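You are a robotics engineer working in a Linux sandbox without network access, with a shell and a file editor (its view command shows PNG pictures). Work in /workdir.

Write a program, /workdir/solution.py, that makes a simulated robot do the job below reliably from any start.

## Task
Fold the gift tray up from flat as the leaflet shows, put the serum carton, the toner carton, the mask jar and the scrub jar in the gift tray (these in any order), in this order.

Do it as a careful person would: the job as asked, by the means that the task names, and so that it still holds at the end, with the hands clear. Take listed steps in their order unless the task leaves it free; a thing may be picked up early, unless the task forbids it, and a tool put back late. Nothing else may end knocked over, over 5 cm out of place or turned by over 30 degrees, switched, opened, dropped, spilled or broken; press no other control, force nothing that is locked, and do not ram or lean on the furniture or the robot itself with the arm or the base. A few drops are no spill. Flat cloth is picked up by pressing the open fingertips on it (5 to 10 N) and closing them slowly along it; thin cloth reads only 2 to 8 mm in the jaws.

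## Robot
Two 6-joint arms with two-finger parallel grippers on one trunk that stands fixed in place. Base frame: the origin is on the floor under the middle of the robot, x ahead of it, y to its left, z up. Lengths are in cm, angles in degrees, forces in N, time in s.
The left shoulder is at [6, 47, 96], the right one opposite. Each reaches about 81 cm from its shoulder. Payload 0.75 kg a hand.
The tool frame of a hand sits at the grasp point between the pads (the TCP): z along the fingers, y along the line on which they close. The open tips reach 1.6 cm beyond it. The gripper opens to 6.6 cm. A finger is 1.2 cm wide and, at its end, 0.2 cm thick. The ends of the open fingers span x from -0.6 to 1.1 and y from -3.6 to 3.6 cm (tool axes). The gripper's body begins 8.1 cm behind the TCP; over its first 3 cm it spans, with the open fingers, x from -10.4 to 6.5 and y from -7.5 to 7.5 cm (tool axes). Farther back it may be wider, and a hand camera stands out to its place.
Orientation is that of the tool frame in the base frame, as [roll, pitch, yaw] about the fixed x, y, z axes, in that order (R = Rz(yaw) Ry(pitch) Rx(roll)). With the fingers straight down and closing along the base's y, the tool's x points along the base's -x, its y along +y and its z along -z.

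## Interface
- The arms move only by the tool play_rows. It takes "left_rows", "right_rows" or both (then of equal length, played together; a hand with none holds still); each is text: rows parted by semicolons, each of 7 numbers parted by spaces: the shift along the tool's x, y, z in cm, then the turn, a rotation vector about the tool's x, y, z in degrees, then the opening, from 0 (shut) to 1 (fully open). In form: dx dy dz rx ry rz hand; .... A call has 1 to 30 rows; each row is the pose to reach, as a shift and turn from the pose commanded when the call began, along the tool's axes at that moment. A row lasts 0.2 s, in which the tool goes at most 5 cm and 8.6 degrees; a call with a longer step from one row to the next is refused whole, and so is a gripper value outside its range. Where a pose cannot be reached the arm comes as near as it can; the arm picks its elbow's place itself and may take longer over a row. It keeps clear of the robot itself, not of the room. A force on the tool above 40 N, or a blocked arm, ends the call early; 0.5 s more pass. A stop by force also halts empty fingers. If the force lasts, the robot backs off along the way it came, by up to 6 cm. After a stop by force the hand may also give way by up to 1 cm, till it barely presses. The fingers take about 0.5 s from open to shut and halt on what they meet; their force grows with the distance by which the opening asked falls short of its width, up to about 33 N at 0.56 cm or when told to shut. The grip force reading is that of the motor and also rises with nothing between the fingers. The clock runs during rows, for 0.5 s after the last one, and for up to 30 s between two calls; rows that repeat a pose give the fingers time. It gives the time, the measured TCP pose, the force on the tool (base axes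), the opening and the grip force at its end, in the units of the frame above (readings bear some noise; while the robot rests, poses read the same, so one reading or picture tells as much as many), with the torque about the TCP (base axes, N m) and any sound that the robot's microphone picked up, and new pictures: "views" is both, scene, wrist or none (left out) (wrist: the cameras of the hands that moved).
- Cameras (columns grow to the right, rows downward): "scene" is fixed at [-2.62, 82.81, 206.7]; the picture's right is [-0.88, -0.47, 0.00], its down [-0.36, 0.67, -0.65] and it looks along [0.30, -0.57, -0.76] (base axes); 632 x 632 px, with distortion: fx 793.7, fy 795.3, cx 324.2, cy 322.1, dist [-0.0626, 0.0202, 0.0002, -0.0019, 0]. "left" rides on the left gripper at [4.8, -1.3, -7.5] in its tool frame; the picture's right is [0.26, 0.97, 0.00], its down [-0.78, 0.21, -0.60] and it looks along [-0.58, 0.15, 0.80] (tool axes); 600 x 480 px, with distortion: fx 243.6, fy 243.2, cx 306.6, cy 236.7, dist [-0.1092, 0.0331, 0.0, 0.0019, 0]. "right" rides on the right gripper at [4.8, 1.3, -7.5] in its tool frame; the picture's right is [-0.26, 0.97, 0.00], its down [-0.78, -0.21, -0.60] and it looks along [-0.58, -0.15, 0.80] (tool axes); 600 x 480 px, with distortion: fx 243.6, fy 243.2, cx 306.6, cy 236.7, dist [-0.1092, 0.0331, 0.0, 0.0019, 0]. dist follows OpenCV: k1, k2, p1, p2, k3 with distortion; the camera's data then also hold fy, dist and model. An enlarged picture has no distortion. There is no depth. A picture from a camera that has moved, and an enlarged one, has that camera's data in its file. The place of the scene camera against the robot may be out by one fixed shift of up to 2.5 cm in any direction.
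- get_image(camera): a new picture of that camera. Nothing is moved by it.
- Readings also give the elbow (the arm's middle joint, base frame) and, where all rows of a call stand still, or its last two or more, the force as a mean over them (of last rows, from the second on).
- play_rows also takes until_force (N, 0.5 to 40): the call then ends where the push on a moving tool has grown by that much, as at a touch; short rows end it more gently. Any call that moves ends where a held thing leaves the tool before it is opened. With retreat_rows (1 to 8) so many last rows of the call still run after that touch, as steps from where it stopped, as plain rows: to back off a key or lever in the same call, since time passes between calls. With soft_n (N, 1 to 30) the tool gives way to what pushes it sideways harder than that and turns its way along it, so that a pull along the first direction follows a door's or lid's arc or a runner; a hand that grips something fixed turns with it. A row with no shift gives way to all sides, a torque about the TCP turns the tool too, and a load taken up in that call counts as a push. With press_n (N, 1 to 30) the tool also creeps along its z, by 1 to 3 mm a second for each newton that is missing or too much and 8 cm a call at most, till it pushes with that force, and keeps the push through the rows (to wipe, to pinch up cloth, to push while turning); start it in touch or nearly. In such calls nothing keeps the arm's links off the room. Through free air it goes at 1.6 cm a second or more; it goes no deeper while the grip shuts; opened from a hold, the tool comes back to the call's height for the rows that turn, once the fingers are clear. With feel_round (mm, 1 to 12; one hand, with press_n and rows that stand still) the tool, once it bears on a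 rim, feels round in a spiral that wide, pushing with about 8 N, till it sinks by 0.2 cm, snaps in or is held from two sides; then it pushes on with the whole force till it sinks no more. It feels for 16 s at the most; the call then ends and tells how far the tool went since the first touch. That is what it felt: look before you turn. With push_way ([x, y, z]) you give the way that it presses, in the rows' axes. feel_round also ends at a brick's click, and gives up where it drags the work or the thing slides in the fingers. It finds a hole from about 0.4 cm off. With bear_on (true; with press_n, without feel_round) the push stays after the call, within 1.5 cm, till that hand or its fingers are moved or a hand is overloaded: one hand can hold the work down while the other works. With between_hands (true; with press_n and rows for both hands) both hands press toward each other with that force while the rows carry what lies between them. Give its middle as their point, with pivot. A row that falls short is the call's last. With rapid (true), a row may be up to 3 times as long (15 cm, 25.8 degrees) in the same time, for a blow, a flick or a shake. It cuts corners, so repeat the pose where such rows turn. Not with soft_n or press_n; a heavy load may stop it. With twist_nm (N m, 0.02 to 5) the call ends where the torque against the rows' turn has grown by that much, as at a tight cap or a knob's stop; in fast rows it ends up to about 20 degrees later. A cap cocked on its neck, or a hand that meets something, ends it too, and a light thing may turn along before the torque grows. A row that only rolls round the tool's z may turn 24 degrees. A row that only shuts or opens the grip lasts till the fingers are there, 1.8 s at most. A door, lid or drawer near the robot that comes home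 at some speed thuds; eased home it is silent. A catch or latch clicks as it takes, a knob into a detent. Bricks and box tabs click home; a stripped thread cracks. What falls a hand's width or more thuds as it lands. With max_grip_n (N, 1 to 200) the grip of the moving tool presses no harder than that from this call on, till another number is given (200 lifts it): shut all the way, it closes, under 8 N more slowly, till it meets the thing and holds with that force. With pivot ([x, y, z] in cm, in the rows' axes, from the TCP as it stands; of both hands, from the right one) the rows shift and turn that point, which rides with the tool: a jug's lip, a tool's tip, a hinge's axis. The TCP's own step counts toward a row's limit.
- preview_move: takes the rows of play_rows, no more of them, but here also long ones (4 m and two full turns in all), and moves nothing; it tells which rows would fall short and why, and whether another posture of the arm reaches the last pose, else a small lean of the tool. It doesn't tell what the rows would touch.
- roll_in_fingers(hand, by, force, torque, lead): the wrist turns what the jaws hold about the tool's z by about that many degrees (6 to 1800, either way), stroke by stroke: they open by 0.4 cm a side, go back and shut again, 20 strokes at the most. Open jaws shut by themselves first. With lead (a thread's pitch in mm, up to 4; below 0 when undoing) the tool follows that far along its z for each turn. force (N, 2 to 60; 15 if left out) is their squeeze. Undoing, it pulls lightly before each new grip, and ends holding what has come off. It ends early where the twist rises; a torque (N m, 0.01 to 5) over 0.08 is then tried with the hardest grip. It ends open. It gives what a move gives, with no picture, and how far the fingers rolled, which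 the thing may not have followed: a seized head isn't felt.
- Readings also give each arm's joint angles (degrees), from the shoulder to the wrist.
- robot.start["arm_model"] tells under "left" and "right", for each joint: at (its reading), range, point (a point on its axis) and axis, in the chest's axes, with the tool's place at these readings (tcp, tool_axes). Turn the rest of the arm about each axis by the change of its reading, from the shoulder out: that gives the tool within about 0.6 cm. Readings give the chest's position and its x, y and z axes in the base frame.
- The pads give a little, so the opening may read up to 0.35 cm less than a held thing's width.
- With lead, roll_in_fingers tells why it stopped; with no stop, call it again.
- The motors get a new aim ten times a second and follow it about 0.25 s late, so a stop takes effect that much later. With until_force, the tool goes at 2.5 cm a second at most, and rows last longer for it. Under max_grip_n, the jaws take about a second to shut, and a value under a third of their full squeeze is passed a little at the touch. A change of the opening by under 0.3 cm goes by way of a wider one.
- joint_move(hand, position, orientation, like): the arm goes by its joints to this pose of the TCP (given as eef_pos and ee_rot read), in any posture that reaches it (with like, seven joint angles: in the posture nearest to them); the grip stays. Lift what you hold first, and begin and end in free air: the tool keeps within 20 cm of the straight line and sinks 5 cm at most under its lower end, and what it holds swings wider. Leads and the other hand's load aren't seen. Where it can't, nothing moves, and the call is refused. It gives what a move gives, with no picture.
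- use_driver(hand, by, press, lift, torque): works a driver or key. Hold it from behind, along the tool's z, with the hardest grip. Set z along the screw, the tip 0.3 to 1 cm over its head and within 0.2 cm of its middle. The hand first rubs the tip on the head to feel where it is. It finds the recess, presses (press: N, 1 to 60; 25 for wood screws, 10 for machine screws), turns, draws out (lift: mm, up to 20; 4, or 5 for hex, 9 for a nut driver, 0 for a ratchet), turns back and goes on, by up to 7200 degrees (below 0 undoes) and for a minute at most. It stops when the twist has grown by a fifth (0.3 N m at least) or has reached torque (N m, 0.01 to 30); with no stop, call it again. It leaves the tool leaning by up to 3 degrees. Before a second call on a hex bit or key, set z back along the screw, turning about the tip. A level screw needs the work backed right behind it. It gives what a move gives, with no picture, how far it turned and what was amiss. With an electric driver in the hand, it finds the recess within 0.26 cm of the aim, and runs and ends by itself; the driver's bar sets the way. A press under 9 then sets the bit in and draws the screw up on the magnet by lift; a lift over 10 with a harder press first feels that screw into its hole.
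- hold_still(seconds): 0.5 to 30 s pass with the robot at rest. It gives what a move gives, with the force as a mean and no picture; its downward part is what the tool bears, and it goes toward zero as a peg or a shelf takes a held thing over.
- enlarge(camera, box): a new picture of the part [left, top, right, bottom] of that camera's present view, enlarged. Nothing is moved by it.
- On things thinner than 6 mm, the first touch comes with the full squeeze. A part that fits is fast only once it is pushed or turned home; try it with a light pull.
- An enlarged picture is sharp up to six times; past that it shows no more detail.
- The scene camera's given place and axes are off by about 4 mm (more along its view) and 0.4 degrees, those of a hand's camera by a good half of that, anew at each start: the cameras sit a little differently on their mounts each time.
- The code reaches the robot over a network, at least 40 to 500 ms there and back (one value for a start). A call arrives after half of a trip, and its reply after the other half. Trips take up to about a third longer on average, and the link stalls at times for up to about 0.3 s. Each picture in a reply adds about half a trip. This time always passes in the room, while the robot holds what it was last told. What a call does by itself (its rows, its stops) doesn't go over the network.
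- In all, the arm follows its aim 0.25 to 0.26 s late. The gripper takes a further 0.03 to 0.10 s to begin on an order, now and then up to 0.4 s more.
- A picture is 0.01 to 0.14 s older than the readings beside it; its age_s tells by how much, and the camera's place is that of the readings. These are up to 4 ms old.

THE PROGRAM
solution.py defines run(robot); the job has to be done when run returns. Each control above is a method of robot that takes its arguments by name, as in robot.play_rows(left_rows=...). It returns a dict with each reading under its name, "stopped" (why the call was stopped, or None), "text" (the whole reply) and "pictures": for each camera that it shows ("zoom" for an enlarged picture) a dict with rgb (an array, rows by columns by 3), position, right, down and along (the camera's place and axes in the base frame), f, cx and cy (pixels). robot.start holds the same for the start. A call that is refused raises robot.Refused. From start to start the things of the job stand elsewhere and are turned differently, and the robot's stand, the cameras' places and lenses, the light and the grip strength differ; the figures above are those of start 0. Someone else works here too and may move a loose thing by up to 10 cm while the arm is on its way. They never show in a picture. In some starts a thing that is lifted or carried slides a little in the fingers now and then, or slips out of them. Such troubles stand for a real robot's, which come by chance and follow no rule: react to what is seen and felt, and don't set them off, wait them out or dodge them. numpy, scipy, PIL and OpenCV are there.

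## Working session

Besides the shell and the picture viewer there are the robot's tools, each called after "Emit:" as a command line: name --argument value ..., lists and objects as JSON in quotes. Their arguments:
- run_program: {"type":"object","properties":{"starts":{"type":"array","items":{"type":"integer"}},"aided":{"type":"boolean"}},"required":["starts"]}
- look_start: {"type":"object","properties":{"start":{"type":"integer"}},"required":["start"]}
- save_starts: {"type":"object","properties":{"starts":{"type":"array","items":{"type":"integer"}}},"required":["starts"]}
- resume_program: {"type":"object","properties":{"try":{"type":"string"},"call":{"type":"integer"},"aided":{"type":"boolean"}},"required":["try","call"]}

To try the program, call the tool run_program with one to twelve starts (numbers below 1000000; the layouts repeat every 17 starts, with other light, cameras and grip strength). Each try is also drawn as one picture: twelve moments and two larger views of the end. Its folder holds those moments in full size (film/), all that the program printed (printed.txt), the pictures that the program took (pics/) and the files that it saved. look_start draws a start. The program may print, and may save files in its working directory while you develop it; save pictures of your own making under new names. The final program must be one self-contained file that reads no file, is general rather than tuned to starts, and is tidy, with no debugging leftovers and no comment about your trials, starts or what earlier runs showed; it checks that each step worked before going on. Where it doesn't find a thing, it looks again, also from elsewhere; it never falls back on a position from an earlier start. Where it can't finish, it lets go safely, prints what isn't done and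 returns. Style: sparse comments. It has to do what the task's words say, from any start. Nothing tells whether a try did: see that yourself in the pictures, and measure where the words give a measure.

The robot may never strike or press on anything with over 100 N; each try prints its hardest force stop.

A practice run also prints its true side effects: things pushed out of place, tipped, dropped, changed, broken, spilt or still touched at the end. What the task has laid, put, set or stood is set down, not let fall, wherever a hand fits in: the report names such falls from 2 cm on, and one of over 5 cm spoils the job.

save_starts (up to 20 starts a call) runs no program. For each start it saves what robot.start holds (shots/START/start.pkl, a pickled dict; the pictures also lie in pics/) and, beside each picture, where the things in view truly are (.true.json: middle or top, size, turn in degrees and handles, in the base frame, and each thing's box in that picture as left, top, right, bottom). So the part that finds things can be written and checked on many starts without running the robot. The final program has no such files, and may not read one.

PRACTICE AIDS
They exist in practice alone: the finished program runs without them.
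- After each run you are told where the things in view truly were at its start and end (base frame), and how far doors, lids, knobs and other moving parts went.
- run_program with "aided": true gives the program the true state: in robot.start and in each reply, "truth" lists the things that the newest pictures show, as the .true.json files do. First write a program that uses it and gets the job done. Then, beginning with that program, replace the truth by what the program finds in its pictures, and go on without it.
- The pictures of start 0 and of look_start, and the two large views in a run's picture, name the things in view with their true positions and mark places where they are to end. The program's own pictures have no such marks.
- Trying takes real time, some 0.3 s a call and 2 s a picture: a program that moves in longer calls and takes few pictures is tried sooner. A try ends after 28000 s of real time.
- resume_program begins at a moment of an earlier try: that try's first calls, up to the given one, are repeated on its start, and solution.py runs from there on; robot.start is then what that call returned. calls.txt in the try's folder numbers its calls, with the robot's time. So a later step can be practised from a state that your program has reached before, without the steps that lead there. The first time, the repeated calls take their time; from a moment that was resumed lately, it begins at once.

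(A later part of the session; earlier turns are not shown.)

```bash
cd /workdir && cat src/b_model.py src/c_fold.py
```

```text
# ---------------------------------------------------------------- the things

HALF_WIDTH, HALF_LENGTH, WALL, CARD = 7.15, 12.55, 5.0, 0.3
BOARD = (36, 72, 0.8)
CARTON, JAR = (10, 3.5, 3.5), (4.5, 4.5, 4)
WALLS = [('wall', wall) for wall in (FRONT, BACK)]
EARS = [('ear', side, wall) for side in (RIGHT, LEFT) for wall in (FRONT, BACK)]
FLAPS = {side: [(part, side) for part in ('outer', 'top', 'inner')] for side in (RIGHT, LEFT)}
HINGES = WALLS + EARS + FLAPS[RIGHT] + FLAPS[LEFT]
CLOSED = (90, 88, 92)


def flap_shapes(side):
    """The shapes in which an end flap comes to rest, from closed to flat."""
    return [dict(zip(FLAPS[side], angles)) for angles in (CLOSED, (48, 48, 5), (52, 45, 72), (18, 0, 0), (0, 0, 0))]


def raised(wall):
    """A long wall as it stands after creasing, with its ears splayed out."""
    return {('wall', wall): 92, ('ear', LEFT, wall): -40, ('ear', RIGHT, wall): -40}


def strip(length, near, far, start=0):
    return np.array([(start, -near), (length, -far), (length, far), (start, near)])


TAB = np.array([(4.82, 2.4), (5.12, 2.6), (5.12, 4.95), (4.82, 5.15)])
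PANELS = {'base': strip(HALF_WIDTH, HALF_LENGTH, HALF_LENGTH, -HALF_WIDTH), 'wall': strip(WALL, 12.3, 12.3),
          'ear': np.array([(0, 0.27), (6.2, 0.27), (6.6, 0.7), (6.6, 3.22), (4.15, 4.52), (0, 4.78)]),
          'outer': strip(5.15, 7.23, 7.23), 'top': strip(0.63, 6.83, 6.83),
          'inner': np.vstack([(0, -6.82), (4.82, -6.55), TAB[::-1] * [1, -1], TAB, (4.82, 6.55), (0, 6.82)])}
SHAPES = [PANELS['base']] + [PANELS[hinge[0]] for hinge in HINGES]


class Tray:
    """The card: the place of its base on the board and the angle of each crease."""

    def __init__(self, origin, yaw, angle=None):
        self.origin, self.yaw, self.angle = np.array(origin, float), yaw, dict(angle or dict.fromkeys(HINGES, 0))
        self.axes = Rz(yaw)

    def vector(self):
        return np.array([*self.origin, self.yaw, *(self.angle[hinge] for hinge in HINGES)], float)

    @staticmethod
    def of(vector):
        return Tray(vector[:3], vector[3], zip(HINGES, vector[4:]))

    def bent(self, angle):
        return Tray(self.origin, self.yaw, {**self.angle, **angle})

    def frames(self):
        """For each panel its origin, the direction away from its crease and the direction along it."""
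        u, v, z = self.axes.T
        middle = self.origin + z * CARD / 2
        frames = {'base': (middle, u, v)}
        for wall in FRONT, BACK:
            a, foot = self.angle['wall', wall], middle + wall * HALF_WIDTH * u
            up, inward = wall * cos(a) * u + sin(a) * z, cos(a) * z - wall * sin(a) * u
            frames['wall', wall] = foot, up, v
            for side in SIDES:
                a = self.angle['ear', side, wall]
                frames['ear', side, wall] = foot + side * 12.3 * v, side * cos(a) * v + sin(a) * inward, up
        for side in SIDES:
            a, foot = 0, middle + side * HALF_LENGTH * v
            for hinge in FLAPS[side]:
                a += self.angle[hinge]
                frames[hinge] = foot, side * cos(a) * v + sin(a) * z, u
                foot = foot + PANELS[hinge[0]][1, 0] * frames[hinge][1]
        return np.array([frames[key] for key in ['base'] + HINGES])

    def place(self, panels, spots):
        """Spots on panels, given by their numbers, in the base frame."""
        frames = self.frames()[panels]
        return frames[..., 0, :] + spots[:, :1] * frames[..., 1, :] + spots[:, 1:] * frames[..., 2, :]

    def closed(self, side):
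        """An end wall stays upright only while its tabs hold it."""
        return self.angle['outer', side] > 78

    def settled(self):
        """The tray with its creases within what the card allows."""
        tray = self.bent({hinge: np.clip(self.angle[hinge], -50 if hinge in EARS else 0, 98) for hinge in HINGES})
        for side in filter(self.closed, SIDES):
            tray = tray.bent(dict(zip(FLAPS[side][1:], CLOSED[1:])))
        return tray

    def flap_edge(self, side):
        angles = np.cumsum([self.angle[hinge] for hinge in FLAPS[side]])
        lengths = np.array([5.15, 0.63, 4.82])
        return HALF_LENGTH + lengths @ cos(angles), CARD / 2 + lengths @ sin(angles)

    def holds(self, thing):
        if thing.centre is None or not (self.closed(LEFT) and self.closed(RIGHT)):
            return False
        return (abs((thing.outline() - self.origin) @ self.axes)[:, :2] < (HALF_WIDTH + 0.5, HALF_LENGTH)).all()

    def walls(self):
        boxes = [((sign * HALF_WIDTH, 0, 2.6), (0.4, 25, 5.2)) for sign in (-1, 1)]
        boxes += [((0, sign * 12.2, 2.7), (14.4, 1, 5.4)) for sign in (-1, 1)]
        return [Thing('wall', size, self.origin + self.axes @ centre, self.yaw) for centre, size in boxes]


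class Thing:
    """A box or an upright cylinder."""

    def __init__(self, name, size, centre=None, yaw=0):
        self.name, self.size, self.centre, self.yaw = name, np.array(size, float), centre, yaw
        self.round, self.seen = 'jar' in name, False

    def moved(self, centre, yaw):
        return Thing(self.name, self.size, centre, yaw)

    def distance(self, points):
        local = np.abs((points - self.centre) @ Rz(self.yaw))
        if self.round:
            local = np.c_[np.hypot(local[:, 0], local[:, 1]), np.zeros(len(local)), local[:, 2]]
        beyond = local - self.size / 2
        return np.linalg.norm(np.maximum(beyond, 0), axis=1) + np.minimum(beyond.max(axis=1), 0)

    def rim(self):
        """Spots round its middle and their outward normals, in its own axes."""
        if self.round:
            normals = np.array([(cos(a), sin(a), 0) for a in range(0, 360, 15)])
            return normals * self.size / 2, normals
        spots = [(x, y, 0) for x in np.linspace(-0.85, 0.85, 8) for y in (-1, 1)] + [(x, y, 0) for x in (-1, 1) for y in (-0.5, -0.2, 0.2, 0.5)]
        return spots * self.size / 2, np.trunc(spots)

    def outline(self):
        spots = self.rim()[0] if self.round else [(x, y, 0) for x in np.linspace(-1, 1, 7) for y in (-1, 1)] * self.size / 2
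        return self.centre + spots @ Rz(self.yaw).T
# ---------------------------------------------------------------- folding

class Folder:
    """The folding moves. Places are in the tray's frame: u to the back, v to the left, z above the board."""

    def at(self, u, v, z):
        return self.tray.origin + self.tray.axes @ [u, v, z]

    def local(self, point):
        return self.tray.axes.T @ (point - self.tray.origin)

    def posture(self, side, lean, pitch=0, spin=90):
        """Leaning toward the hand's own side, pitched to the back; the jaws close along u (spin 90) or v (0)."""
        return self.tray.axes @ Rx(-side * lean) @ Ry(pitch) @ Rz(-side * spin) @ DOWN

    def tip(self, u, v, z, R, gap=0, finger=0, push=(0, 0, 0), rows=1):
        return tip(self.at(u, v, z), R, gap, finger, self.tray.axes @ push, rows)

    def go(self, side, ways, step=3.5, **options):
        return self.rig.move({side: ways}, step, **options)

    def choose(self, side, make, options):
        """The first option whose waypoints the hand reaches clear of the goods, else the clearest it reaches."""
        best, best_room = None, -np.inf
        for option in options:
            ways = make(*option)
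            if self.rig.hands[side].reaches(ways):
                room = self.room(ways)
                if room > best_room:
                    best, best_room = option, room
                if room > 0.6:
                    break
        if best is None:
            raise Trouble(f'the {SIDES[side]} hand cannot reach its work')
        return best

    def touch(self, side, make, level, finger=0):
        """Lowers a fingertip along make(z, push) until it bears on something; returns the height found."""
        hand = self.rig.hands[side]
        for depth in np.arange(0.2, 2.3, 0.5):
            self.go(side, [make(level - depth, (0, 0, -3))], 0.7)
            if hand.force[2] > 7:
                break
        return self.local(hand.tip(finger))[2]

    def hold(self, side, u, v, lean, pitch=0, force=18, height=8, spin=90, aside=0):
        """Presses the card onto the board with shut fingers, which also tells how high they truly are."""
        def make(lean, pitch):
            R = self.posture(side, lean, pitch, spin)
            return [self.tip(u + aside, v, height, R), self.tip(u + aside, v, 2.5, R), self.tip(u, v, CARD, R)]

        ways = make(*self.choose(side, make, [(lean + a, pitch - b) for a, b in ((0, 0), (0, 10), (5, 20), (8, 30))]))
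        hand, R = self.rig.hands[side], ways[0].R
        self.go(side, ways[:2])
        found = self.touch(side, lambda z, push: self.tip(u, v, z, R, push=push), CARD)
        hand.offset[2] = np.clip(hand.offset[2] + found - CARD, -1.2, 1.2)
        self.go(side, [self.tip(u, v, CARD + 0.3, R, push=(0, 0, -3)), self.tip(u, v, CARD - 0.1, R, push=(0, 0, -force), rows=2)])

    def let_go(self, side, height=8):
        hand = self.rig.hands[side]
        R = hand.arm.pose(hand.goal)[1]
        u, v, z = self.local(hand.tip())
        self.go(side, [self.tip(u, v, z, R, hand.gap), self.tip(u, v, max(z, height), R, hand.gap)])

    def start_long_walls(self):
        """With the back wall held down, lifts the blank by its front edge, takes the front wall in the jaws
        and bends it as the base comes down, so that both long creases take a set."""
        self.outcomes = [{('wall', FRONT): 42, ('wall', BACK): 20}]
        holder = RIGHT if self.tray.origin[1] < 0 else LEFT
        side, v = -holder, np.clip(-self.tray.origin[1], -7, 7)
        self.hold(holder, HALF_WIDTH + 3.3, v + holder, 30, 0, spin=0, height=4)
        hand, v, edge, reach = self.rig.hands[side], v + 3 * side, -HALF_WIDTH - WALL, HALF_WIDTH * 2 + WALL

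        def finger(u, z, push=(0, 0, 0), slope=8):
            # Against the flat card the lowest corner of the fingertip leads, or it would ride over the edge.
            return self.tip(u, v, z, self.posture(side, 20, -slope, 122 if slope == 8 else 90), OPEN, -side, push)

        def arc(angle, force, below=0, slope=8):
            return finger(edge + reach * (1 - cos(angle)) + below * sin(slope), floor + reach * sin(angle) - below * cos(slope),
                          (force * cos(angle), 0, min(1.5, angle / 2 - 0.5) - force * sin(angle)), slope)

        def jaws(base, wall, gap, rows=1):
            u, z = HALF_WIDTH * (1 - 2 * cos(base)) - 2.2 * cos(wall), 0.15 + 2 * HALF_WIDTH * sin(base) + 2.2 * sin(wall)
            return self.tip(u, v, z, self.posture(side, 20, wall - 90), gap, rows=rows)

        if self.tray.angle['wall', FRONT] > 65:
            self.go(side, [self.tip(-HALF_WIDTH, v, 9, self.posture(side, 20), 4), jaws(0, 90, 4), jaws(0, 90, 0, 6)], 2)
            self.go(side, [jaws(base, 90 - base / 2.7, 0) for base in range(6, 55, 6)], 1)
        else:
            for force in 6, 8, 7:
                self.go(side, [finger(edge - 1.4, 9), finger(edge - 1.4, 2)])
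                floor = self.touch(side, lambda z, push: finger(edge - 1.4, z, push), 0, -side)
                self.go(side, [finger(u, floor - 0.1, (push, 0, -1.5)) for u, push in
                               ((edge - 1, 0), (edge + 0.2, force / 2), (edge + 0.2, force))], 0.7)
                edge = np.clip(self.local(hand.tip(-side))[0], edge - 0.4, edge + 1)
                self.go(side, [arc(a, force) for a in (0, 1, 2, 3, 4.5, 6, 8, 10)], 1)
                if hand.force[0] > -3.5:
                    continue
                self.go(side, [arc(a, force) for a in range(14, 39, 4)], 1.2)
                self.go(side, [arc(a, 3) for a in range(38, 20, -4)] + [finger(edge - 1.2, 4.5), finger(edge - 1, floor + 0.25, slope=15)], 1.6)
                self.go(side, [arc(9, 4, 2.8, 15)] + [arc(a, 4, 2.8, np.interp(a, [10, 40], [15, 20])) for a in range(14, 55, 4)], 0.9)
                self.go(side, [jaws(54, 70, 0, 6), jaws(54, 70, 0, 4)])
                if hand.width > 0.12:
                    break
            else:
                raise Trouble('the front edge of the blank does not come up')
        self.go(side, [jaws(b, w, 0) for b, w in ((50, 80), (42, 92), (32, 104), (20, 115))], 1)
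        self.go(side, [jaws(22, 90, 0), jaws(24, 72, 0), jaws(24, 72, 4, 4)], 1)
        self.go(side, [self.tip(-8.5, v, 14, self.posture(side, 20, -15), 4)])
        self.let_go(holder, 6)

    def plow(self, side, wall, v, angle, lean, slope=15):
        """Carries the raised edge of a long wall up on the pad of the outer finger and pushes the wall over."""
        hand, finger = self.rig.hands[side], wall * side
        R = self.posture(side, lean, wall * slope)

        def way(u, z, push=(0, 0)):
            return self.tip(wall * u, v, z, R, OPEN, finger, (-wall * push[0], 0, push[1]))

        start = max(0.15, WALL * sin(angle) - 1.5)
        ways = []
        for a in np.arange(angle, 90 - slope, 6):
            below = min(1.5, WALL * sin(a) - start + 0.15, 0.8 + (a - angle) / 40 + start)
            z = 0.15 + WALL * sin(a) - below
            lift = 0 if a == angle else np.interp(a, [10, 50], [4, 0])
            ways.append(way(HALF_WIDTH + WALL * cos(a) - below * np.tan(np.radians(slope)), z, (np.interp(a, [12, 30], [7, 4]), lift)))
        for a in range(85, 116, 10):
            ways.append(way(HALF_WIDTH + 3.6 * cos(a) + 0.15, 0.15 + 3.6 * sin(a), (4 * sin(a), 4 * cos(a))))
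        return ways, [way(7.5, 3.8), way(11.8, 3.8), way(11.8, 7)]

    def crease(self, side, wall, v):
        """Presses a half raised long wall nearly flat onto the base, so that it stands upright when let go."""
        def make(lean, pitch):
            R = self.posture(side, lean, wall * pitch)

            def on(a, force, rows=1):
                return self.tip(wall * (HALF_WIDTH + 4.2 * cos(a) + 0.2 * sin(a)), v, 0.15 + 4.2 * sin(a) - 0.2 * cos(a), R,
                                push=(-wall * force * sin(a), 0, force * cos(a)), rows=rows)

            return ([self.tip(wall * 12.8, v, 7, R), self.tip(wall * 12.8, v, 2, R)] + [on(a, 4) for a in range(40, 141, 10)]
                    + [on(150, 12), on(157, 22), on(157, 22, 20)] + [on(a, 0) for a in (140, 120, 100, 80)] + [self.tip(wall * 9, v, 8, R)])

        ways = make(*self.choose(side, make, [(27, 12), (22, 12), (28, 5), (35, 0)]))
        self.go(side, ways[:2])
        self.go(side, ways[2:-5], 1)
        self.go(side, ways[-5:], 1.6)

    def fold_wall(self, wall):
        angle = self.tray.angle['wall', wall]
        if angle < 11:
            return self.start_long_walls()
        self.outcomes = [raised(wall), {('wall', wall): 55}]
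        side = wall * (RIGHT if self.tray.origin[1] < 0 else LEFT)
        edge = HALF_WIDTH + WALL * cos(angle)

        def make(v, lean):
            ways, back = self.plow(side, wall, v, angle, lean)
            down = [self.tip(wall * (edge + 1), v, z, ways[0].R, OPEN, wall * side) for z in (7, 2.5, 0.2)]
            return down + ways + back

        v, lean = self.choose(side, make, [(side * v, lean) for v in (6, 9, 3, 0, 11, -3) for lean in (20, 30)])
        ways = make(v, lean)
        self.hold(-side, -1.5 * wall, v - 8 * side, 30, -5 * wall)
        if angle < 38:
            self.go(side, ways[:2])
            self.go(side, ways[2:4], 0.8)
            self.go(side, ways[4:-3], 0.8)
            self.go(side, ways[-3:])
        self.crease(side, wall, v)
        self.let_go(-side)

    def fold_ear(self, side, wall):
        """Sweeps an ear round its crease with the inner finger and pinches it against its wall."""
        def make(lean, pitch):
            R, slant = self.posture(side, lean, pitch), np.tan(np.radians(pitch))

            def sweep(u, v, gap, z=1.6, more=0):
                return self.tip(wall * u + slant * (z - 3), side * v, z, self.posture(side, lean + more, pitch), gap, -wall * side)

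            def pinch(gap, rows):
                return self.tip(wall * HALF_WIDTH + slant * 1.8, side * 8, 1.8, R, gap, rows=rows)

            return [sweep(10.3, 9.5, 0, 7), sweep(10.3, 9.5, 0),
                    sweep(10.5, 13.3, 0), sweep(9.5, 15.2, 0), sweep(7.2, 15.9, 2), sweep(4.9, 15.2, 5),
                    sweep(3.4, 13, 6), sweep(3.2, 11, 6), sweep(3.6, 9, 5), sweep(4.4, 8, 3.8),
                    pinch(2.4, 1), pinch(2, 2), pinch(2, 1),
                    sweep(4.4, 8, 3.7), sweep(3.2, 7, 5, 2, 3), sweep(3, 5.5, 5.5, 4, 7), sweep(3.4, 7, 6, 7.5, 7), sweep(3.4, 12, 6, 10)]

        self.outcomes = [{('ear', side, wall): 90}]
        ways = make(*self.choose(side, make, [(20, 0), (25, -5), (30, -10), (35, -15), (35, -25)]))
        self.go(side, ways[:1])
        self.hold(-side, wall * 6.1, -side * 7.7, 20, force=8, height=9, aside=-wall * 1.5)
        self.go(side, ways[1:2])
        self.go(side, ways[2:6], 1)
        self.go(side, ways[6:10], 1)
        self.go(side, ways[10:13], 1)
        self.go(side, ways[13:], 1.2)
        self.let_go(-side, 9)

    def end_way(self, side, v, z, lean, gap, finger, push=(0, 0), rows=1, pitch=0):
        """A fingertip over the tray's middle line, with the jaws closing along it; push is inward and upward."""
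        return self.tip(0, side * v, z, self.posture(side, lean, pitch, 0), gap, finger * side, (0, -side * push[0], push[1]), rows)

    def start_flap(self, side):
        """Takes an ear in the jaws and tips the tray over that end, so that the board bends the flap."""
        def make(wall, lean):
            pivot = self.at(0, side * HALF_LENGTH, 0)
            grip = self.tip(wall * 4.3, side * 12.35, 1.8, self.posture(side, lean, 0, 0))

            def tipped(angle, force=5, rows=1):
                Q = self.tray.axes @ Rx(-side * angle) @ self.tray.axes.T
                return Way(pivot + Q @ (grip.p - pivot), Q @ grip.R, 0, -force * UP, rows=rows)

            return ([Way(grip.p + z * UP, grip.R, 4) for z in (6, 0)] + [tipped(0, 0, 5)]
                    + [tipped(a) for a in np.linspace(4, 48 - lean, 12)] + [tipped(48 - lean, rows=5)]
                    + [tipped(a, 3) for a in np.linspace(48 - lean, 0, 10)] + [Way(grip.p, grip.R, 2, rows=4), Way(grip.p + 8 * UP, grip.R, 2)])

        ways = make(*self.choose(side, make, [(FRONT, 0), (BACK, 0), (FRONT, 5)]))
        self.rig.move({side: ways[:1], -side: [self.tip(0, -side * 28, 20, self.posture(-side, 15))]})
        self.go(side, ways[1:3], 2)
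        self.go(side, ways[3:16])
        self.go(side, ways[16:-2])
        self.go(side, ways[-2:])

    def square_wall(self, side, wall):
        """Nudges a long wall upright."""
        def make(lean, pitch):
            R = self.posture(side, lean, wall * pitch)
            return [self.tip(wall * u, side * 8, z, R, push=(-wall * force, 0, 0)) for u, z, force in
                    ((10, 6.5, 0), (10, 4, 0), (7.4, 4, 2), (7.4, 4, 2), (10, 4, 0), (10, 6.5, 0))]

        ways = make(*self.choose(side, make, [(20, 15), (25, 8), (30, 0), (35, -10)]))
        self.go(side, ways[:2])
        self.go(side, ways[2:4], 0.7)
        self.go(side, ways[4:], 2)

    def raise_flap(self, side):
        """Carries the flap's edge up on the pad of the outer finger and bends the flap over the ears."""
        def way(v, z, lean=30, push=(0, 0), rows=1):
            return self.end_way(side, v, z, lean, OPEN, 1, push, rows)

        def over(a, force, rows=1):
            return way(HALF_LENGTH - 1.65 * sin(a) + 0.15 * cos(a), 5.3 + 1.65 * cos(a) + 0.15 * sin(a), 30, (force * cos(a) + 1, -force * sin(a)), rows)

        def on(a):
            r = np.interp(a, [0, 10, 25, 60], [reach, reach - 0.5, min(reach - 0.8, 8.6), 7])
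            squeeze = np.interp(a, [0, 30, 50], [3, 2, 0])
            return way(HALF_LENGTH + r * cos(a) + 0.2 * sin(a), 0.15 + r * sin(a), 30,
                       (squeeze * cos(a) + 1.5 * sin(a), 1.5 * cos(a) - squeeze * sin(a)))

        v, z = self.tray.flap_edge(side)
        reach = v - z * np.tan(np.radians(30)) - HALF_LENGTH
        self.go(side, [way(max(v, 22) + 1.2, 12), way(max(v, 22) + 1.2, 2)])
        self.go(side, [way(max(v, 22) + 1.2, 0.1), way(HALF_LENGTH + reach, 0.1, 30, (3, 0))], 0.7)
        self.go(side, [on(a) for a in range(3, 31, 3)], 0.6)
        self.go(side, [on(a) for a in range(35, 86, 5)], 0.8)
        self.go(side, [over(a, 6) for a in range(0, 106, 15)] + [over(105, 6, 6)], 0.4)
        self.go(side, [way(11, 6.3), way(12.5, 7.8), way(16, 8), way(20, 9), way(21, 12)], 1.2)

    def roll_over(self, side):
        def inner(v, z, lean, gap, push=(0, 0), rows=1):
            return self.end_way(side, v, z, lean, gap, -1, push, rows, pitch)

        def straddle(v, z, lean, push, rows=1, squeeze=0):
            gap = (12.7 - v) / cos(lean) if lean > 0 else (12.7 - v) * cos(lean) + (5.3 - z) * sin(lean)
            return inner(v, z, lean, max(0, gap - squeeze), push, rows)

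        def outer(a, force):
            return self.end_way(side, HALF_LENGTH + 4 * cos(a) + 0.15, 0.15 + 4 * sin(a), 38, OPEN, 1, (force * sin(a), force * cos(a)))

        pitch, = self.choose(side, lambda pitch: [self.end_way(side, 8.5, z, -4, 3.6, -1, pitch=pitch) for z in (0.3, 9)],
                             [(0,), (-6,), (-12,), (-18,)])
        if self.tray.angle['top', side] + self.tray.angle['inner', side] < 80:
            start = max(self.tray.flap_edge(side)[0], HALF_LENGTH + WALL * cos(self.tray.angle['outer', side]), 16.2) + 1.8
            self.go(side, [inner(start, 13, 22, 3), inner(start, 5.8, 22, 3)])
            self.go(side, [inner(16, 6, 22, 5), inner(12.7, 6.9, 22, OPEN, (1, 0))], 1)
            self.go(side, [inner(11, 6.8, 22, OPEN, (1, -1)), inner(9.6, 6.3, 22, OPEN, (1, -1)), inner(8.8, 5.7, 22, OPEN, (1, -1))], 0.6)
        else:
            self.go(side, [self.end_way(side, v, z, 38, OPEN, 1) for v, z in ((20, 11), (20, 5), (18, 2.5))])
            self.go(side, [outer(a, 3) for a in range(35, 91, 11)], 0.6)
        self.go(side, [straddle(8.7, 5.4, 22, (3, -3), 3), straddle(8.7, 4.5, 16, (3, -3)), straddle(8.9, 3.7, 8, (3, -3)),
                       straddle(9.2, 2.8, 2, (3, -3)), straddle(9.8, 1.9, 0, (2, -3)), straddle(10.3, 1.4, -2, (2, -3)),
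                       straddle(10.3, 0.4, -2, (2, -3))], 0.4)
        self.go(side, [straddle(10.7, 0.45, -2, (1, 1), 2, 0.3), straddle(11.3, 0.55, -2, (1, 2), 2, 0.4),
                       straddle(11.8, 0.55, -2, (1, 1), 3, 0.7)], 0.4)
        if self.rig.hands[side].width < 1.6:
            self.go(side, [inner(11.65, 0.6, -1, 1.1, rows=3), inner(11.65, 1.4, 0, 1.1, rows=3)])
            self.go(side, [inner(12.2, 1.4, 0, 0, rows=7)], max_grip_n=9)
            self.go(side, [inner(12.2, 0.5, 0, 0, (0, -18), 5)])
        self.go(side, [inner(11.6, 0.8, 0, 1.3, rows=3), inner(8.6, 1, 0, OPEN, rows=4), inner(8.6, 9, 0, OPEN)], max_grip_n=200)

    def seat_tabs(self, side):
        """Presses on the top of a closed end wall, which drives its tabs home."""
        def make(pitch):
            return [self.tip(0, side * 11.5, z, self.posture(side, -4, pitch)) for z in (9, 6.5)]

        ways = make(*self.choose(side, make, [(0,), (-8,), (-16,), (-24,)]))
        R = ways[0].R
        self.go(side, ways)
        self.go(side, [self.tip(0, side * 11.5, 5.2, R, push=(0, 0, -force)) for force in (3, 15)], 0.5)
        self.go(side, [self.tip(0, side * 11.5, 9, R)])
        self.seated.add(side)

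    def pull(self, distance):
        """Draws the blank toward the robot, and square to it, by the back edges of its two flaps."""
        def way(side, u, z, push=0):
            return self.tip(u, side * 21, z, self.posture(side, 20, -12, 75), push=(0, 0, -push))

        self.rig.move({side: [way(side, 8.4, 8), way(side, 8.4, 2)] for side in SIDES})
        floor = {side: self.touch(side, lambda z, push: way(side, 8.4, z, 3), 0) for side in SIDES}
        skew = 21 * sin(self.tray.yaw)
        self.rig.move({side: [way(side, 6.8, floor[side], 3), way(side, 6.8 - distance + side * skew, floor[side], 3)] for side in SIDES}, 0.8)
        self.rig.move({side: [way(side, 7.8 - distance + side * skew, z) for z in (0.5, 8)] for side in SIDES})
        self.tray = Tray(self.at(-distance, 0, 0), 0)
        self.calibrate()

    def drag(self, home):
        """Takes a long wall in the jaws and slides the tray back to where it is worked on."""
        side, Q = LEFT if self.tray.origin[1] > 0 else RIGHT, home.axes @ self.tray.axes.T

        def make(wall, lean):
            grip = self.tip(wall * HALF_WIDTH, 0, 2, self.posture(side, lean))
            there = home.origin + Q @ (grip.p - self.tray.origin)
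            return [Way(grip.p + 7 * UP, grip.R, 4), Way(grip.p, grip.R, 4), Way(grip.p, grip.R, 0, rows=6),
                    Way(there, Q @ grip.R, 0, rows=6), Way(there, Q @ grip.R, 3, rows=4), Way(there + 7 * UP, Q @ grip.R, 3)]

        walls = (FRONT, BACK) if self.tray.origin[0] > home.origin[0] else (BACK, FRONT)
        ways = make(*self.choose(side, make, [(wall, lean) for wall in walls for lean in (10, 20, 30)]))
        self.stand_by(-side)
        self.go(side, ways[:1])
        self.go(side, ways[1:], 1)
        self.tray = Tray(home.origin, home.yaw, self.tray.angle)

    def square_walls(self, side):
        """Leaves the other hand holding the tray down."""
        self.rig.move({-side: [self.tip(0, -side * 12, 13, self.posture(-side, 15, 0, 0))],
                       side: [self.tip(0, side * 14, 13, self.posture(side, 20))]})
        self.hold(-side, 0, -side * 5, 20, spin=0, height=9)
        for wall in FRONT, BACK:
            self.square_wall(side, wall)

    def fold_end(self, side):
        """Gives a flat end flap its first bend, or rolls a bent one over the ears and into its slots."""
        outer, top, _ = (self.tray.angle[hinge] for hinge in FLAPS[side])
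        if outer < 6:
            if not self.tray.closed(-side):
                self.square_walls(side)
                self.let_go(-side, 9)
                self.let_go(side, 9)
                self.look()
            self.outcomes = flap_shapes(side)[3:]
            return self.start_flap(side)
        self.outcomes = flap_shapes(side)
        self.square_walls(side)
        if outer + top < 65:
            self.raise_flap(side)
            self.peek(side)
            if self.tray.angle['outer', side] + self.tray.angle['top', side] < 65:
                raise Trouble(f'the {SIDES[side]} flap did not come up')
        self.roll_over(side)
        self.let_go(-side, 9)
```

```bash
cd /workdir && cat src/d_pack.py src/f_job.py dev/dbg.py
```

```text
# ---------------------------------------------------------------- moving the goods

CARRY, HOVER = 7.0, 4.5


class Grip:
    """A hand's posture at a thing. Pitch is about the closing line and stays the same while the thing is held."""

    def __init__(self, centre, azimuth, pitch, roll):
        self.centre, self.azimuth, self.pitch, self.roll = centre, azimuth, pitch, roll
        self.rise = max(0.55, 0.2 + abs(roll) / 22)

    def way(self, height, gap, rows=1):
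        frame = Rz(self.azimuth) @ Rx(self.roll)
        p = self.centre + frame @ UP * (self.rise + min(height, HOVER)) + UP * max(0, height - HOVER)
        return Way(p, frame @ Ry(self.pitch) @ DOWN, gap, rows=rows)


class Packer:
    def obstacles(self, but=None):
        things = [thing for thing in self.goods if thing is not but and thing.centre is not None]
        return things + (self.tray.walls() if self.tray.angle['wall', FRONT] > 45 else [])

    def room(self, ways, things=None):
        """How near the hand comes to anything at the waypoints."""
        things = self.goods if things is None else things
        points = np.vstack([hand_points(way.p, way.R, way.gap) for way in ways])
        low = min((way.p + BODY @ way.R.T)[:, 2].min() for way in ways) - self.tray.origin[2] - 1
        points = points[points[:, 2] < self.tray.origin[2] + 8]
        return min([thing.distance(points).min() for thing in things if thing.centre is not None and len(points)] + [3, low])

    def best_grip(self, side, thing, centre, azimuths, pitch, rolls, gap):
        """The most upright grip at this place that the hand reaches with room to spare, and its cost."""
        hand, best, things = self.rig.hands[side], (np.inf, None), self.obstacles(thing)
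        for roll in rolls:
            for azimuth, cost in azimuths:
                cost += abs(roll) / 4
                grip = Grip(centre, azimuth, pitch, roll)
                ways = [grip.way(height, gap) for height in (CARRY + 2, HOVER, 2, 0)]
                if cost >= best[0] or not hand.arm.spans(ways[0]) or not hand.arm.spans(ways[-1]):
                    continue
                cost += 12 * max(0, 0.9 - self.room(ways, things))
                if cost < best[0] and hand.reaches([ways[0], ways[-1]]):
                    best = cost, grip
        return best

    def plan_transfer(self, thing, places):
        """The hand and its grips to take a thing to the cheapest of the places, given as (centre, yaw, cost)."""
        best = np.inf, None
        turns = range(0, 360, 20) if thing.round else (0, 180)
        for side in SIDES:
            for pitch in (0, -10, 10, -20, 20, -28, 28, -35, 35, -42, 42):
                cost = abs(pitch) / 12
                if cost >= best[0]:
                    continue
                more, pick = self.best_grip(side, thing, thing.centre, [(thing.yaw + a, abs(sin((thing.yaw + a) / 2))) for a in turns],
                                            pitch, [0] if thing.round else [0, -7, 7, -14, 14, -21, 21, -28, 28], OPEN)
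                for centre, yaw, extra in places:
                    if cost + more + extra >= best[0]:
                        continue
                    last, put = self.best_grip(side, thing, centre, [(yaw + a, abs(sin((yaw + a - pick.azimuth) / 2))) for a in turns],
                                               pitch, [0, -6, 6, -12, 12], thing.size[1] + 1)
                    if cost + more + extra + last < best[0]:
                        best = cost + more + extra + last, (side, pick, put)
        return best

    def route(self, side, way):
        """Waypoints to a pose by even turns of the joints, without sinking on the way."""
        hand = self.rig.hands[side]
        q = hand.arm.solve(way.p + hand.offset, way.R, hand.arm.at)
        if q is None:
            raise Trouble(f'the {hand.name} hand cannot reach {np.round(way.p, 1)}')
        z, ways = hand.arm.pose(hand.goal)[0][2] - hand.offset[2], []
        parts = int(np.abs(q - hand.goal).max() / 20) + 1
        for f in np.arange(1, parts + 1) / parts:
            p, R = hand.arm.pose(hand.goal + (q - hand.goal) * f)
            p = p - hand.offset
            ways.append(Way([*p[:2], max(p[2], z + (way.p[2] - z) * f)], R, way.gap))
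        return ways

    def travel(self, side, way, **options):
        self.go(side, self.route(side, way), 3, **options)

    def stand_by(self, side):
        self.travel(side, Way([36, side * 38, self.tray.origin[2] + 22], Rz(-side * 45) @ DOWN, OPEN))

    def approach(self, thing, places):
        """Brings a hand over a thing, following it if it has been moved; returns the hand and its two grips."""
        for _ in range(4):
            plan = self.plan_transfer(thing, places)[1]
            if not plan:
                raise Trouble(f'there is no way to move the {thing.name}')
            side, pick, put = plan
            was = thing.moved(thing.centre, thing.yaw)
            self.stand_by(-side)
            self.travel(side, pick.way(CARRY + 2, OPEN))
            self.go(side, [pick.way(HOVER, OPEN)])
            self.inspect(side, thing)
            swing = 0 if thing.round else (thing.yaw - was.yaw + 90) % 180 - 90
            if np.linalg.norm(thing.centre - was.centre) < 2 and abs(swing) < 12:
                pick.centre, pick.azimuth, put.rise = thing.centre, pick.azimuth + swing, pick.rise
                return side, pick, put
            self.go(side, [pick.way(CARRY + 2, OPEN)])
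        raise Trouble(f'the {thing.name} keeps moving')

    def set_down(self, side, grip):
        hand = self.rig.hands[side]
        self.travel(side, grip.way(CARRY, 0), carrying=True)
        self.go(side, [grip.way(HOVER, 0), grip.way(3, 0)], 1.2, carrying=True)
        if hand.force[2] > 15:
            raise Trouble('something lies where the load is to go')
        self.go(side, [grip.way(-0.2, 0)], 0.6, carrying=True)
        gap = hand.width + 1.1
        self.go(side, [grip.way(-0.2, gap), grip.way(-0.2, gap, 3), grip.way(HOVER, gap), grip.way(CARRY + 2, gap)], 1.5)

    def transfer(self, thing, places):
        """Takes a thing to one of the places and sets it down there, or else back where it was."""
        thing.seen = False
        side, pick, put = self.approach(thing, places)
        hand, thing.seen = self.rig.hands[side], False
        self.go(side, [pick.way(HOVER - 0.5, OPEN), pick.way(0, OPEN)], 1.2)
        self.go(side, [pick.way(0, 0, 5), pick.way(0, 0, 2)])
        if not -0.6 < hand.width - thing.size[1] < 0.9:
            self.go(side, [pick.way(0, OPEN, 3)])
            raise Trouble(f'the {thing.name} is not in the jaws')
        try:
            self.go(side, [pick.way(HOVER, 0), pick.way(CARRY, 0)], 1.5, carrying=True)
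            self.set_down(side, put)
        except Trouble:
            if hand.laden():
                self.let_go(side, CARRY + 1)
                self.set_down(side, pick)
            raise
        thing.centre, thing.yaw = put.centre, put.azimuth

    def in_the_way(self, thing, pull, margin=0):
        """Whether a thing lies where the card or the fingers will go, the blank being drawn forward by pull."""
        u, v, _ = np.array([self.local(p) for p in thing.outline()]).T
        zones = ((-16, 17, 13), (-14, 14.5, 20.5), (-8.5, 10, 25.5), (-4.5, 6.5, 29))
        if pull:
            zones = [(front - pull, back - pull, half) for front, back, half in zones] + [(-12.5, 12.5, 19), (-8, 11, 25)]
        return any(((u > front - margin) & (u < back + margin) & (abs(v) < half + margin)).any() for front, back, half in zones)

    def park(self, thing, pull):
        """Moves a thing to a free place on the board that the folding leaves alone."""
        places, others = [], self.obstacles(thing)
        for u, v, yaw in grid(np.arange(-14, 16.1, 1.5), np.arange(-33, 33.1, 1.5), (0,) if thing.round else (0, 45, 90, 135)):
            centre = self.board.centre + Rz(self.board.yaw) @ [u, v, (BOARD[2] + thing.size[2]) / 2]
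            there = thing.moved(centre, self.board.yaw + yaw)
            if abs(v) < 15 or centre[0] < 29 or self.in_the_way(there, pull, 1.2):
                continue
            space = min([5] + [other.distance(there.outline()).min() for other in others])
            if space > 2.5:
                places.append((centre, there.yaw, np.linalg.norm(centre - thing.centre) / 12 + max(0, centre[0] - 52) / 4 + 5 - space))
        self.transfer(thing, sorted(places, key=lambda place: place[2])[:12])

    def pack(self, thing):
        if not thing.seen:
            raise Trouble(f'the {thing.name} is not to be seen')
        spots = [(-2.5, 0), (3.3, 0)] if thing.round else [(0.4, 7.3), (0.4, -7.3)]
        places = [thing.moved(self.at(u, v, CARD + thing.size[2] / 2), self.tray.yaw) for u, v in spots]
        packed = [other for other in self.goods if other is not thing and self.tray.holds(other)]
        self.transfer(thing, [(place.centre, place.yaw, 0) for place in places
                              if all(other.distance(place.centre[None])[0] > 1 for other in packed)])


# ---------------------------------------------------------------- the job

class Job(Eyes, Folder, Packer):
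    def __init__(self, robot):
        self.rig = Rig(robot)
        self.goods = [Thing('serum carton', CARTON), Thing('toner carton', CARTON), Thing('mask jar', JAR), Thing('scrub jar', JAR)]
        self.tray = self.board = self.home = None
        self.colours, self.errors = {}, {}
        self.outcomes, self.seated, self.tries = [], set(), Counter()

    def pull_needed(self):
        """A far blank is drawn so far that its edge overhangs the board's, but no farther than its base lies safe."""
        ahead = (Rz(-self.board.yaw) @ (self.board.centre - self.tray.origin))[0]
        pull = min(max(self.tray.origin[0] - 39.7, 6.85 - ahead), 12 - ahead)
        return pull if self.tray.origin[0] > 42.5 and pull > 1.5 else 0

    def chores(self, stuck):
        """What helps the folding along but is not asked for."""
        tray = self.tray
        flat = tray.angle['wall', FRONT] < 11
        pull = self.pull_needed() if flat else 0
        for thing in self.goods:
            if thing.seen and not tray.closed(LEFT if self.local(thing.centre)[1] > 0 else RIGHT):
                if self.in_the_way(thing, pull, 0 if flat else -1.5):
                    yield f'clear the {thing.name} away', partial(self.park, thing, pull)
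        if pull:
            yield 'draw the blank near', partial(self.pull, pull)
        if flat or self.home is None:
            self.home = Tray([np.clip(tray.origin[0], 39.5, 42.3), *tray.origin[1:]], 0)
        astray = max(np.linalg.norm(tray.origin - self.home.origin) / 4, abs(tray.yaw) / 10)
        if min(tray.angle[hinge] for hinge in WALLS) > 65 and astray > (0.4 if stuck else 1) and not any(map(tray.holds, self.goods)):
            yield 'slide the tray back', partial(self.drag, self.home)

    def folds(self):
        tray, names = self.tray, {FRONT: 'front', BACK: 'back'}
        for wall in FRONT, BACK:
            if tray.angle['wall', wall] < 65:
                yield f'raise the {names[wall]} wall', partial(self.fold_wall, wall)
        for _, side, wall in EARS:
            if tray.angle['ear', side, wall] < 68 and tray.angle['outer', side] < 33:
                yield f'fold in the {SIDES[side]} {names[wall]} ear', partial(self.fold_ear, side, wall)
        for side in RIGHT, LEFT:
            if not tray.closed(side):
                yield f'close the {SIDES[side]} end', partial(self.fold_end, side)
            if not tray.closed(side) or side not in self.seated:
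                yield f'seat the {SIDES[side]} tabs', partial(self.seat_tabs, side)

    def loads(self):
        """The jars go in first, side by side in the middle, and the one from the farther side first."""
        def order(thing):
            return not thing.round, thing.centre is None or self.local(thing.centre)[1] * self.tray.origin[1] > 0

        for thing in sorted(self.goods, key=order):
            if not (thing.seen and self.tray.holds(thing)):
                yield f'put the {thing.name} in the tray', partial(self.pack, thing)

    def next_step(self, stuck):
        """The first step that has tries left. Nothing is packed while a fold is missing."""
        needed = list(self.folds())[:1] or list(self.loads())
        steps = [step for step in needed if self.tries[step[0]] < 6]
        return next((step for step in self.chores(stuck) if self.tries[step[0]] < 3), steps[0]) if steps else None

    def back_off(self):
        """Lets go of whatever the hands have, setting a load down first, and lifts them clear."""
        for side in sorted(SIDES, key=lambda side: -self.rig.hands[side].p[2]):
            hand = self.rig.hands[side]
            for _ in range(3):
                try:
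                    if hand.laden():
                        u, v, z = self.local(hand.tip())
                        for z in np.arange(z, 0, -1):
                            self.go(side, [self.tip(u, v, z, hand.arm.pose(hand.goal)[1])])
                            if hand.force[2] > 10:
                                break
                    p, R = hand.p - hand.offset, hand.R
                    gap = min(OPEN, hand.width + 1.2)
                    self.go(side, [Way(p, R, gap, rows=3), Way([*p[:2], max(p[2], self.tray.origin[2] + 13)], R, gap)], 1.5, max_grip_n=200)
                    break
                except Trouble as trouble:
                    print(trouble)

    def work(self):
        self.find_blank()
        stuck, failures = False, 0
        while failures < 25:
            try:
                self.survey(self.look())
                step = self.next_step(stuck)
                if step is None:
                    return
                self.tries[step[0]] += 1
                step[1]()
                stuck = False
            except Trouble as trouble:
                print(trouble)
                stuck, failures = True, failures + 1
                self.back_off()


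def run(robot):
    job = Job(robot)
    try:
        job.work()
    except (Trouble, GiveUp) as trouble:
        print(trouble)
        job.back_off()
    left = [name for name, _ in (*job.folds(), *job.loads())]
    print('Not done: ' + '; '.join(left) if left else 'The tray is folded and packed.')

# ======== development wrapper
import pickle,sys,builtins,traceback
np.set_printoptions(precision=1, suppress=True, linewidth=200)
def log(*a):
    with open('log.txt','a') as f: builtins.print(*a,file=f)
def print(*a):
    log('!!',*a); builtins.print(*[str(x)[:110] for x in a])
KEYS={'front wall':('wall',-1),'back wall':('wall',1)}
for s,n in SIDES.items():
    KEYS.update({n+' front ear':('ear',s,-1),n+' back ear':('ear',s,1),n+' outer wall':('outer',s),n+' wall top':('top',s),n+' inner wall':('inner',s)})
SHORT={k:''.join(w[0] for w in n.split()) for n,k in KEYS.items()}
_Rig=Rig
class Rig(_Rig):
    def __init__(S,robot):
        _Rig.__init__(S,robot); S.truth={}; S.n=0; S.t=0; S.pics=[]
    def call(S,control,**a):
        r=_Rig.call(S,control,**a); S.n+=1; S.t=r.get('time',S.t)
        for t in r.get('truth') or []: S.truth[t['name']]=t
        for l in r['text'].split('\n'):
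            if not re.match(r'(time|left|right|chest|stops so far|taken|[0-9.]+ times|$)',l) or 'short' in l or 'reach' in l: log('   >>',l[:200])
        return r
    def ang(S):
        if 'gift tray' not in S.truth: return ''
        T=S.truth['gift tray']
        return ' '.join(f"{''.join(w[0] for w in n.split()[2:])}={t['now']:.0f}" for n,t in sorted(S.truth.items()) if abs(t.get('now',0))>1.5)+f" T{T['centre'][0]},{T['centre'][1]},{T['yaw']+90:.0f}"
    def move(S,ways,step=3.5,**o):
        f=sys._getframe(1)
        while f.f_code.co_name in('go','travel'): f=f.f_back
        try: return _Rig.move(S,ways,step,**o)
        finally:
            if f.f_code.co_name not in ('look_from','stand_by'):
              for s in ways:
                H=S.hands[s]
                log(f'[{S.n}] {f.f_code.co_name} {H.name[0]} {S.job.local(H.tip(-1))}{S.job.local(H.tip(1)) if H.width>0.3 else ""} w{H.width:.2f} e{H.p-H.arm.pose(H.goal)[0]} o{H.offset[2]:.1f} F{H.force.round()} q5={H.q[4]:.0f}',S.ang())
_View=View
class View(_View):
    def __init__(S,picture,*a):
        _View.__init__(S,picture,*a); S.args=({**picture,'rgb':cv2.imencode('.png',picture['rgb'])[1]},*a)
_follow=follow_tray; _locate=locate; K=[0]
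def dump(views,**k):
    K[0]+=1; pickle.dump(dict(views=[(v.args,v.error) for v in views],**k),open(f'v{K[0]:03d}.pkl','wb')); return K[0]
def follow_tray(views,tray,outcomes,held=False):
    t,w=_follow(views,tray,outcomes,held)
    k=dump(views,was=tray.vector(),outcomes=outcomes,held=held,tray=t.vector(),truth=JOB.rig.truth)
    log(f'LOOK v{k} t={JOB.rig.t:.0f} {t.vector()[:4]} w={w:.3f}',' '.join(f'{SHORT[h]}={t.angle[h]:.0f}' for h in HINGES if abs(t.angle[h])>3),'|',JOB.rig.ang())
    return t,w
def locate(views,thing,centres,yaws,level):
    f,sc=_locate(views,thing,centres,yaws,level); t=JOB.rig.truth.get(thing.name)
    k=dump(views,name=thing.name,size=thing.size,found=(f.centre,f.yaw),centres=centres) if len(views)==1 or sc<0.5 else ''
    log(f'SPOT v{k} {thing.name} n={len(views)} {f.centre} {f.yaw:.0f} s={sc:.2f}',(t['centre'],t['yaw']) if t else '')
    return f,sc
_Job=Job
class Job(_Job):
    def __init__(S,robot):
        global JOB
        _Job.__init__(S,robot); S.rig.job=JOB=S
    def calibrate(S):
        ok=_Job.calibrate(S); log('CAL',ok,S.tray.vector()[:4],*S.errors.values(),S.rig.ang()); return ok
    def next_step(S,stuck):
        s=_Job.next_step(S,stuck)
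        if s: log('STEP',s[0],S.tries[s[0]]+1)
        return s
    def work(S):
        try: _Job.work(S)
        except (Trouble,GiveUp): raise
        except Exception: log(traceback.format_exc()); builtins.print(traceback.format_exc()[-400:])
        builtins.print('retried:',{k:v for k,v in S.tries.items() if v>1+('end' in k or 'front wall' in k)})
```

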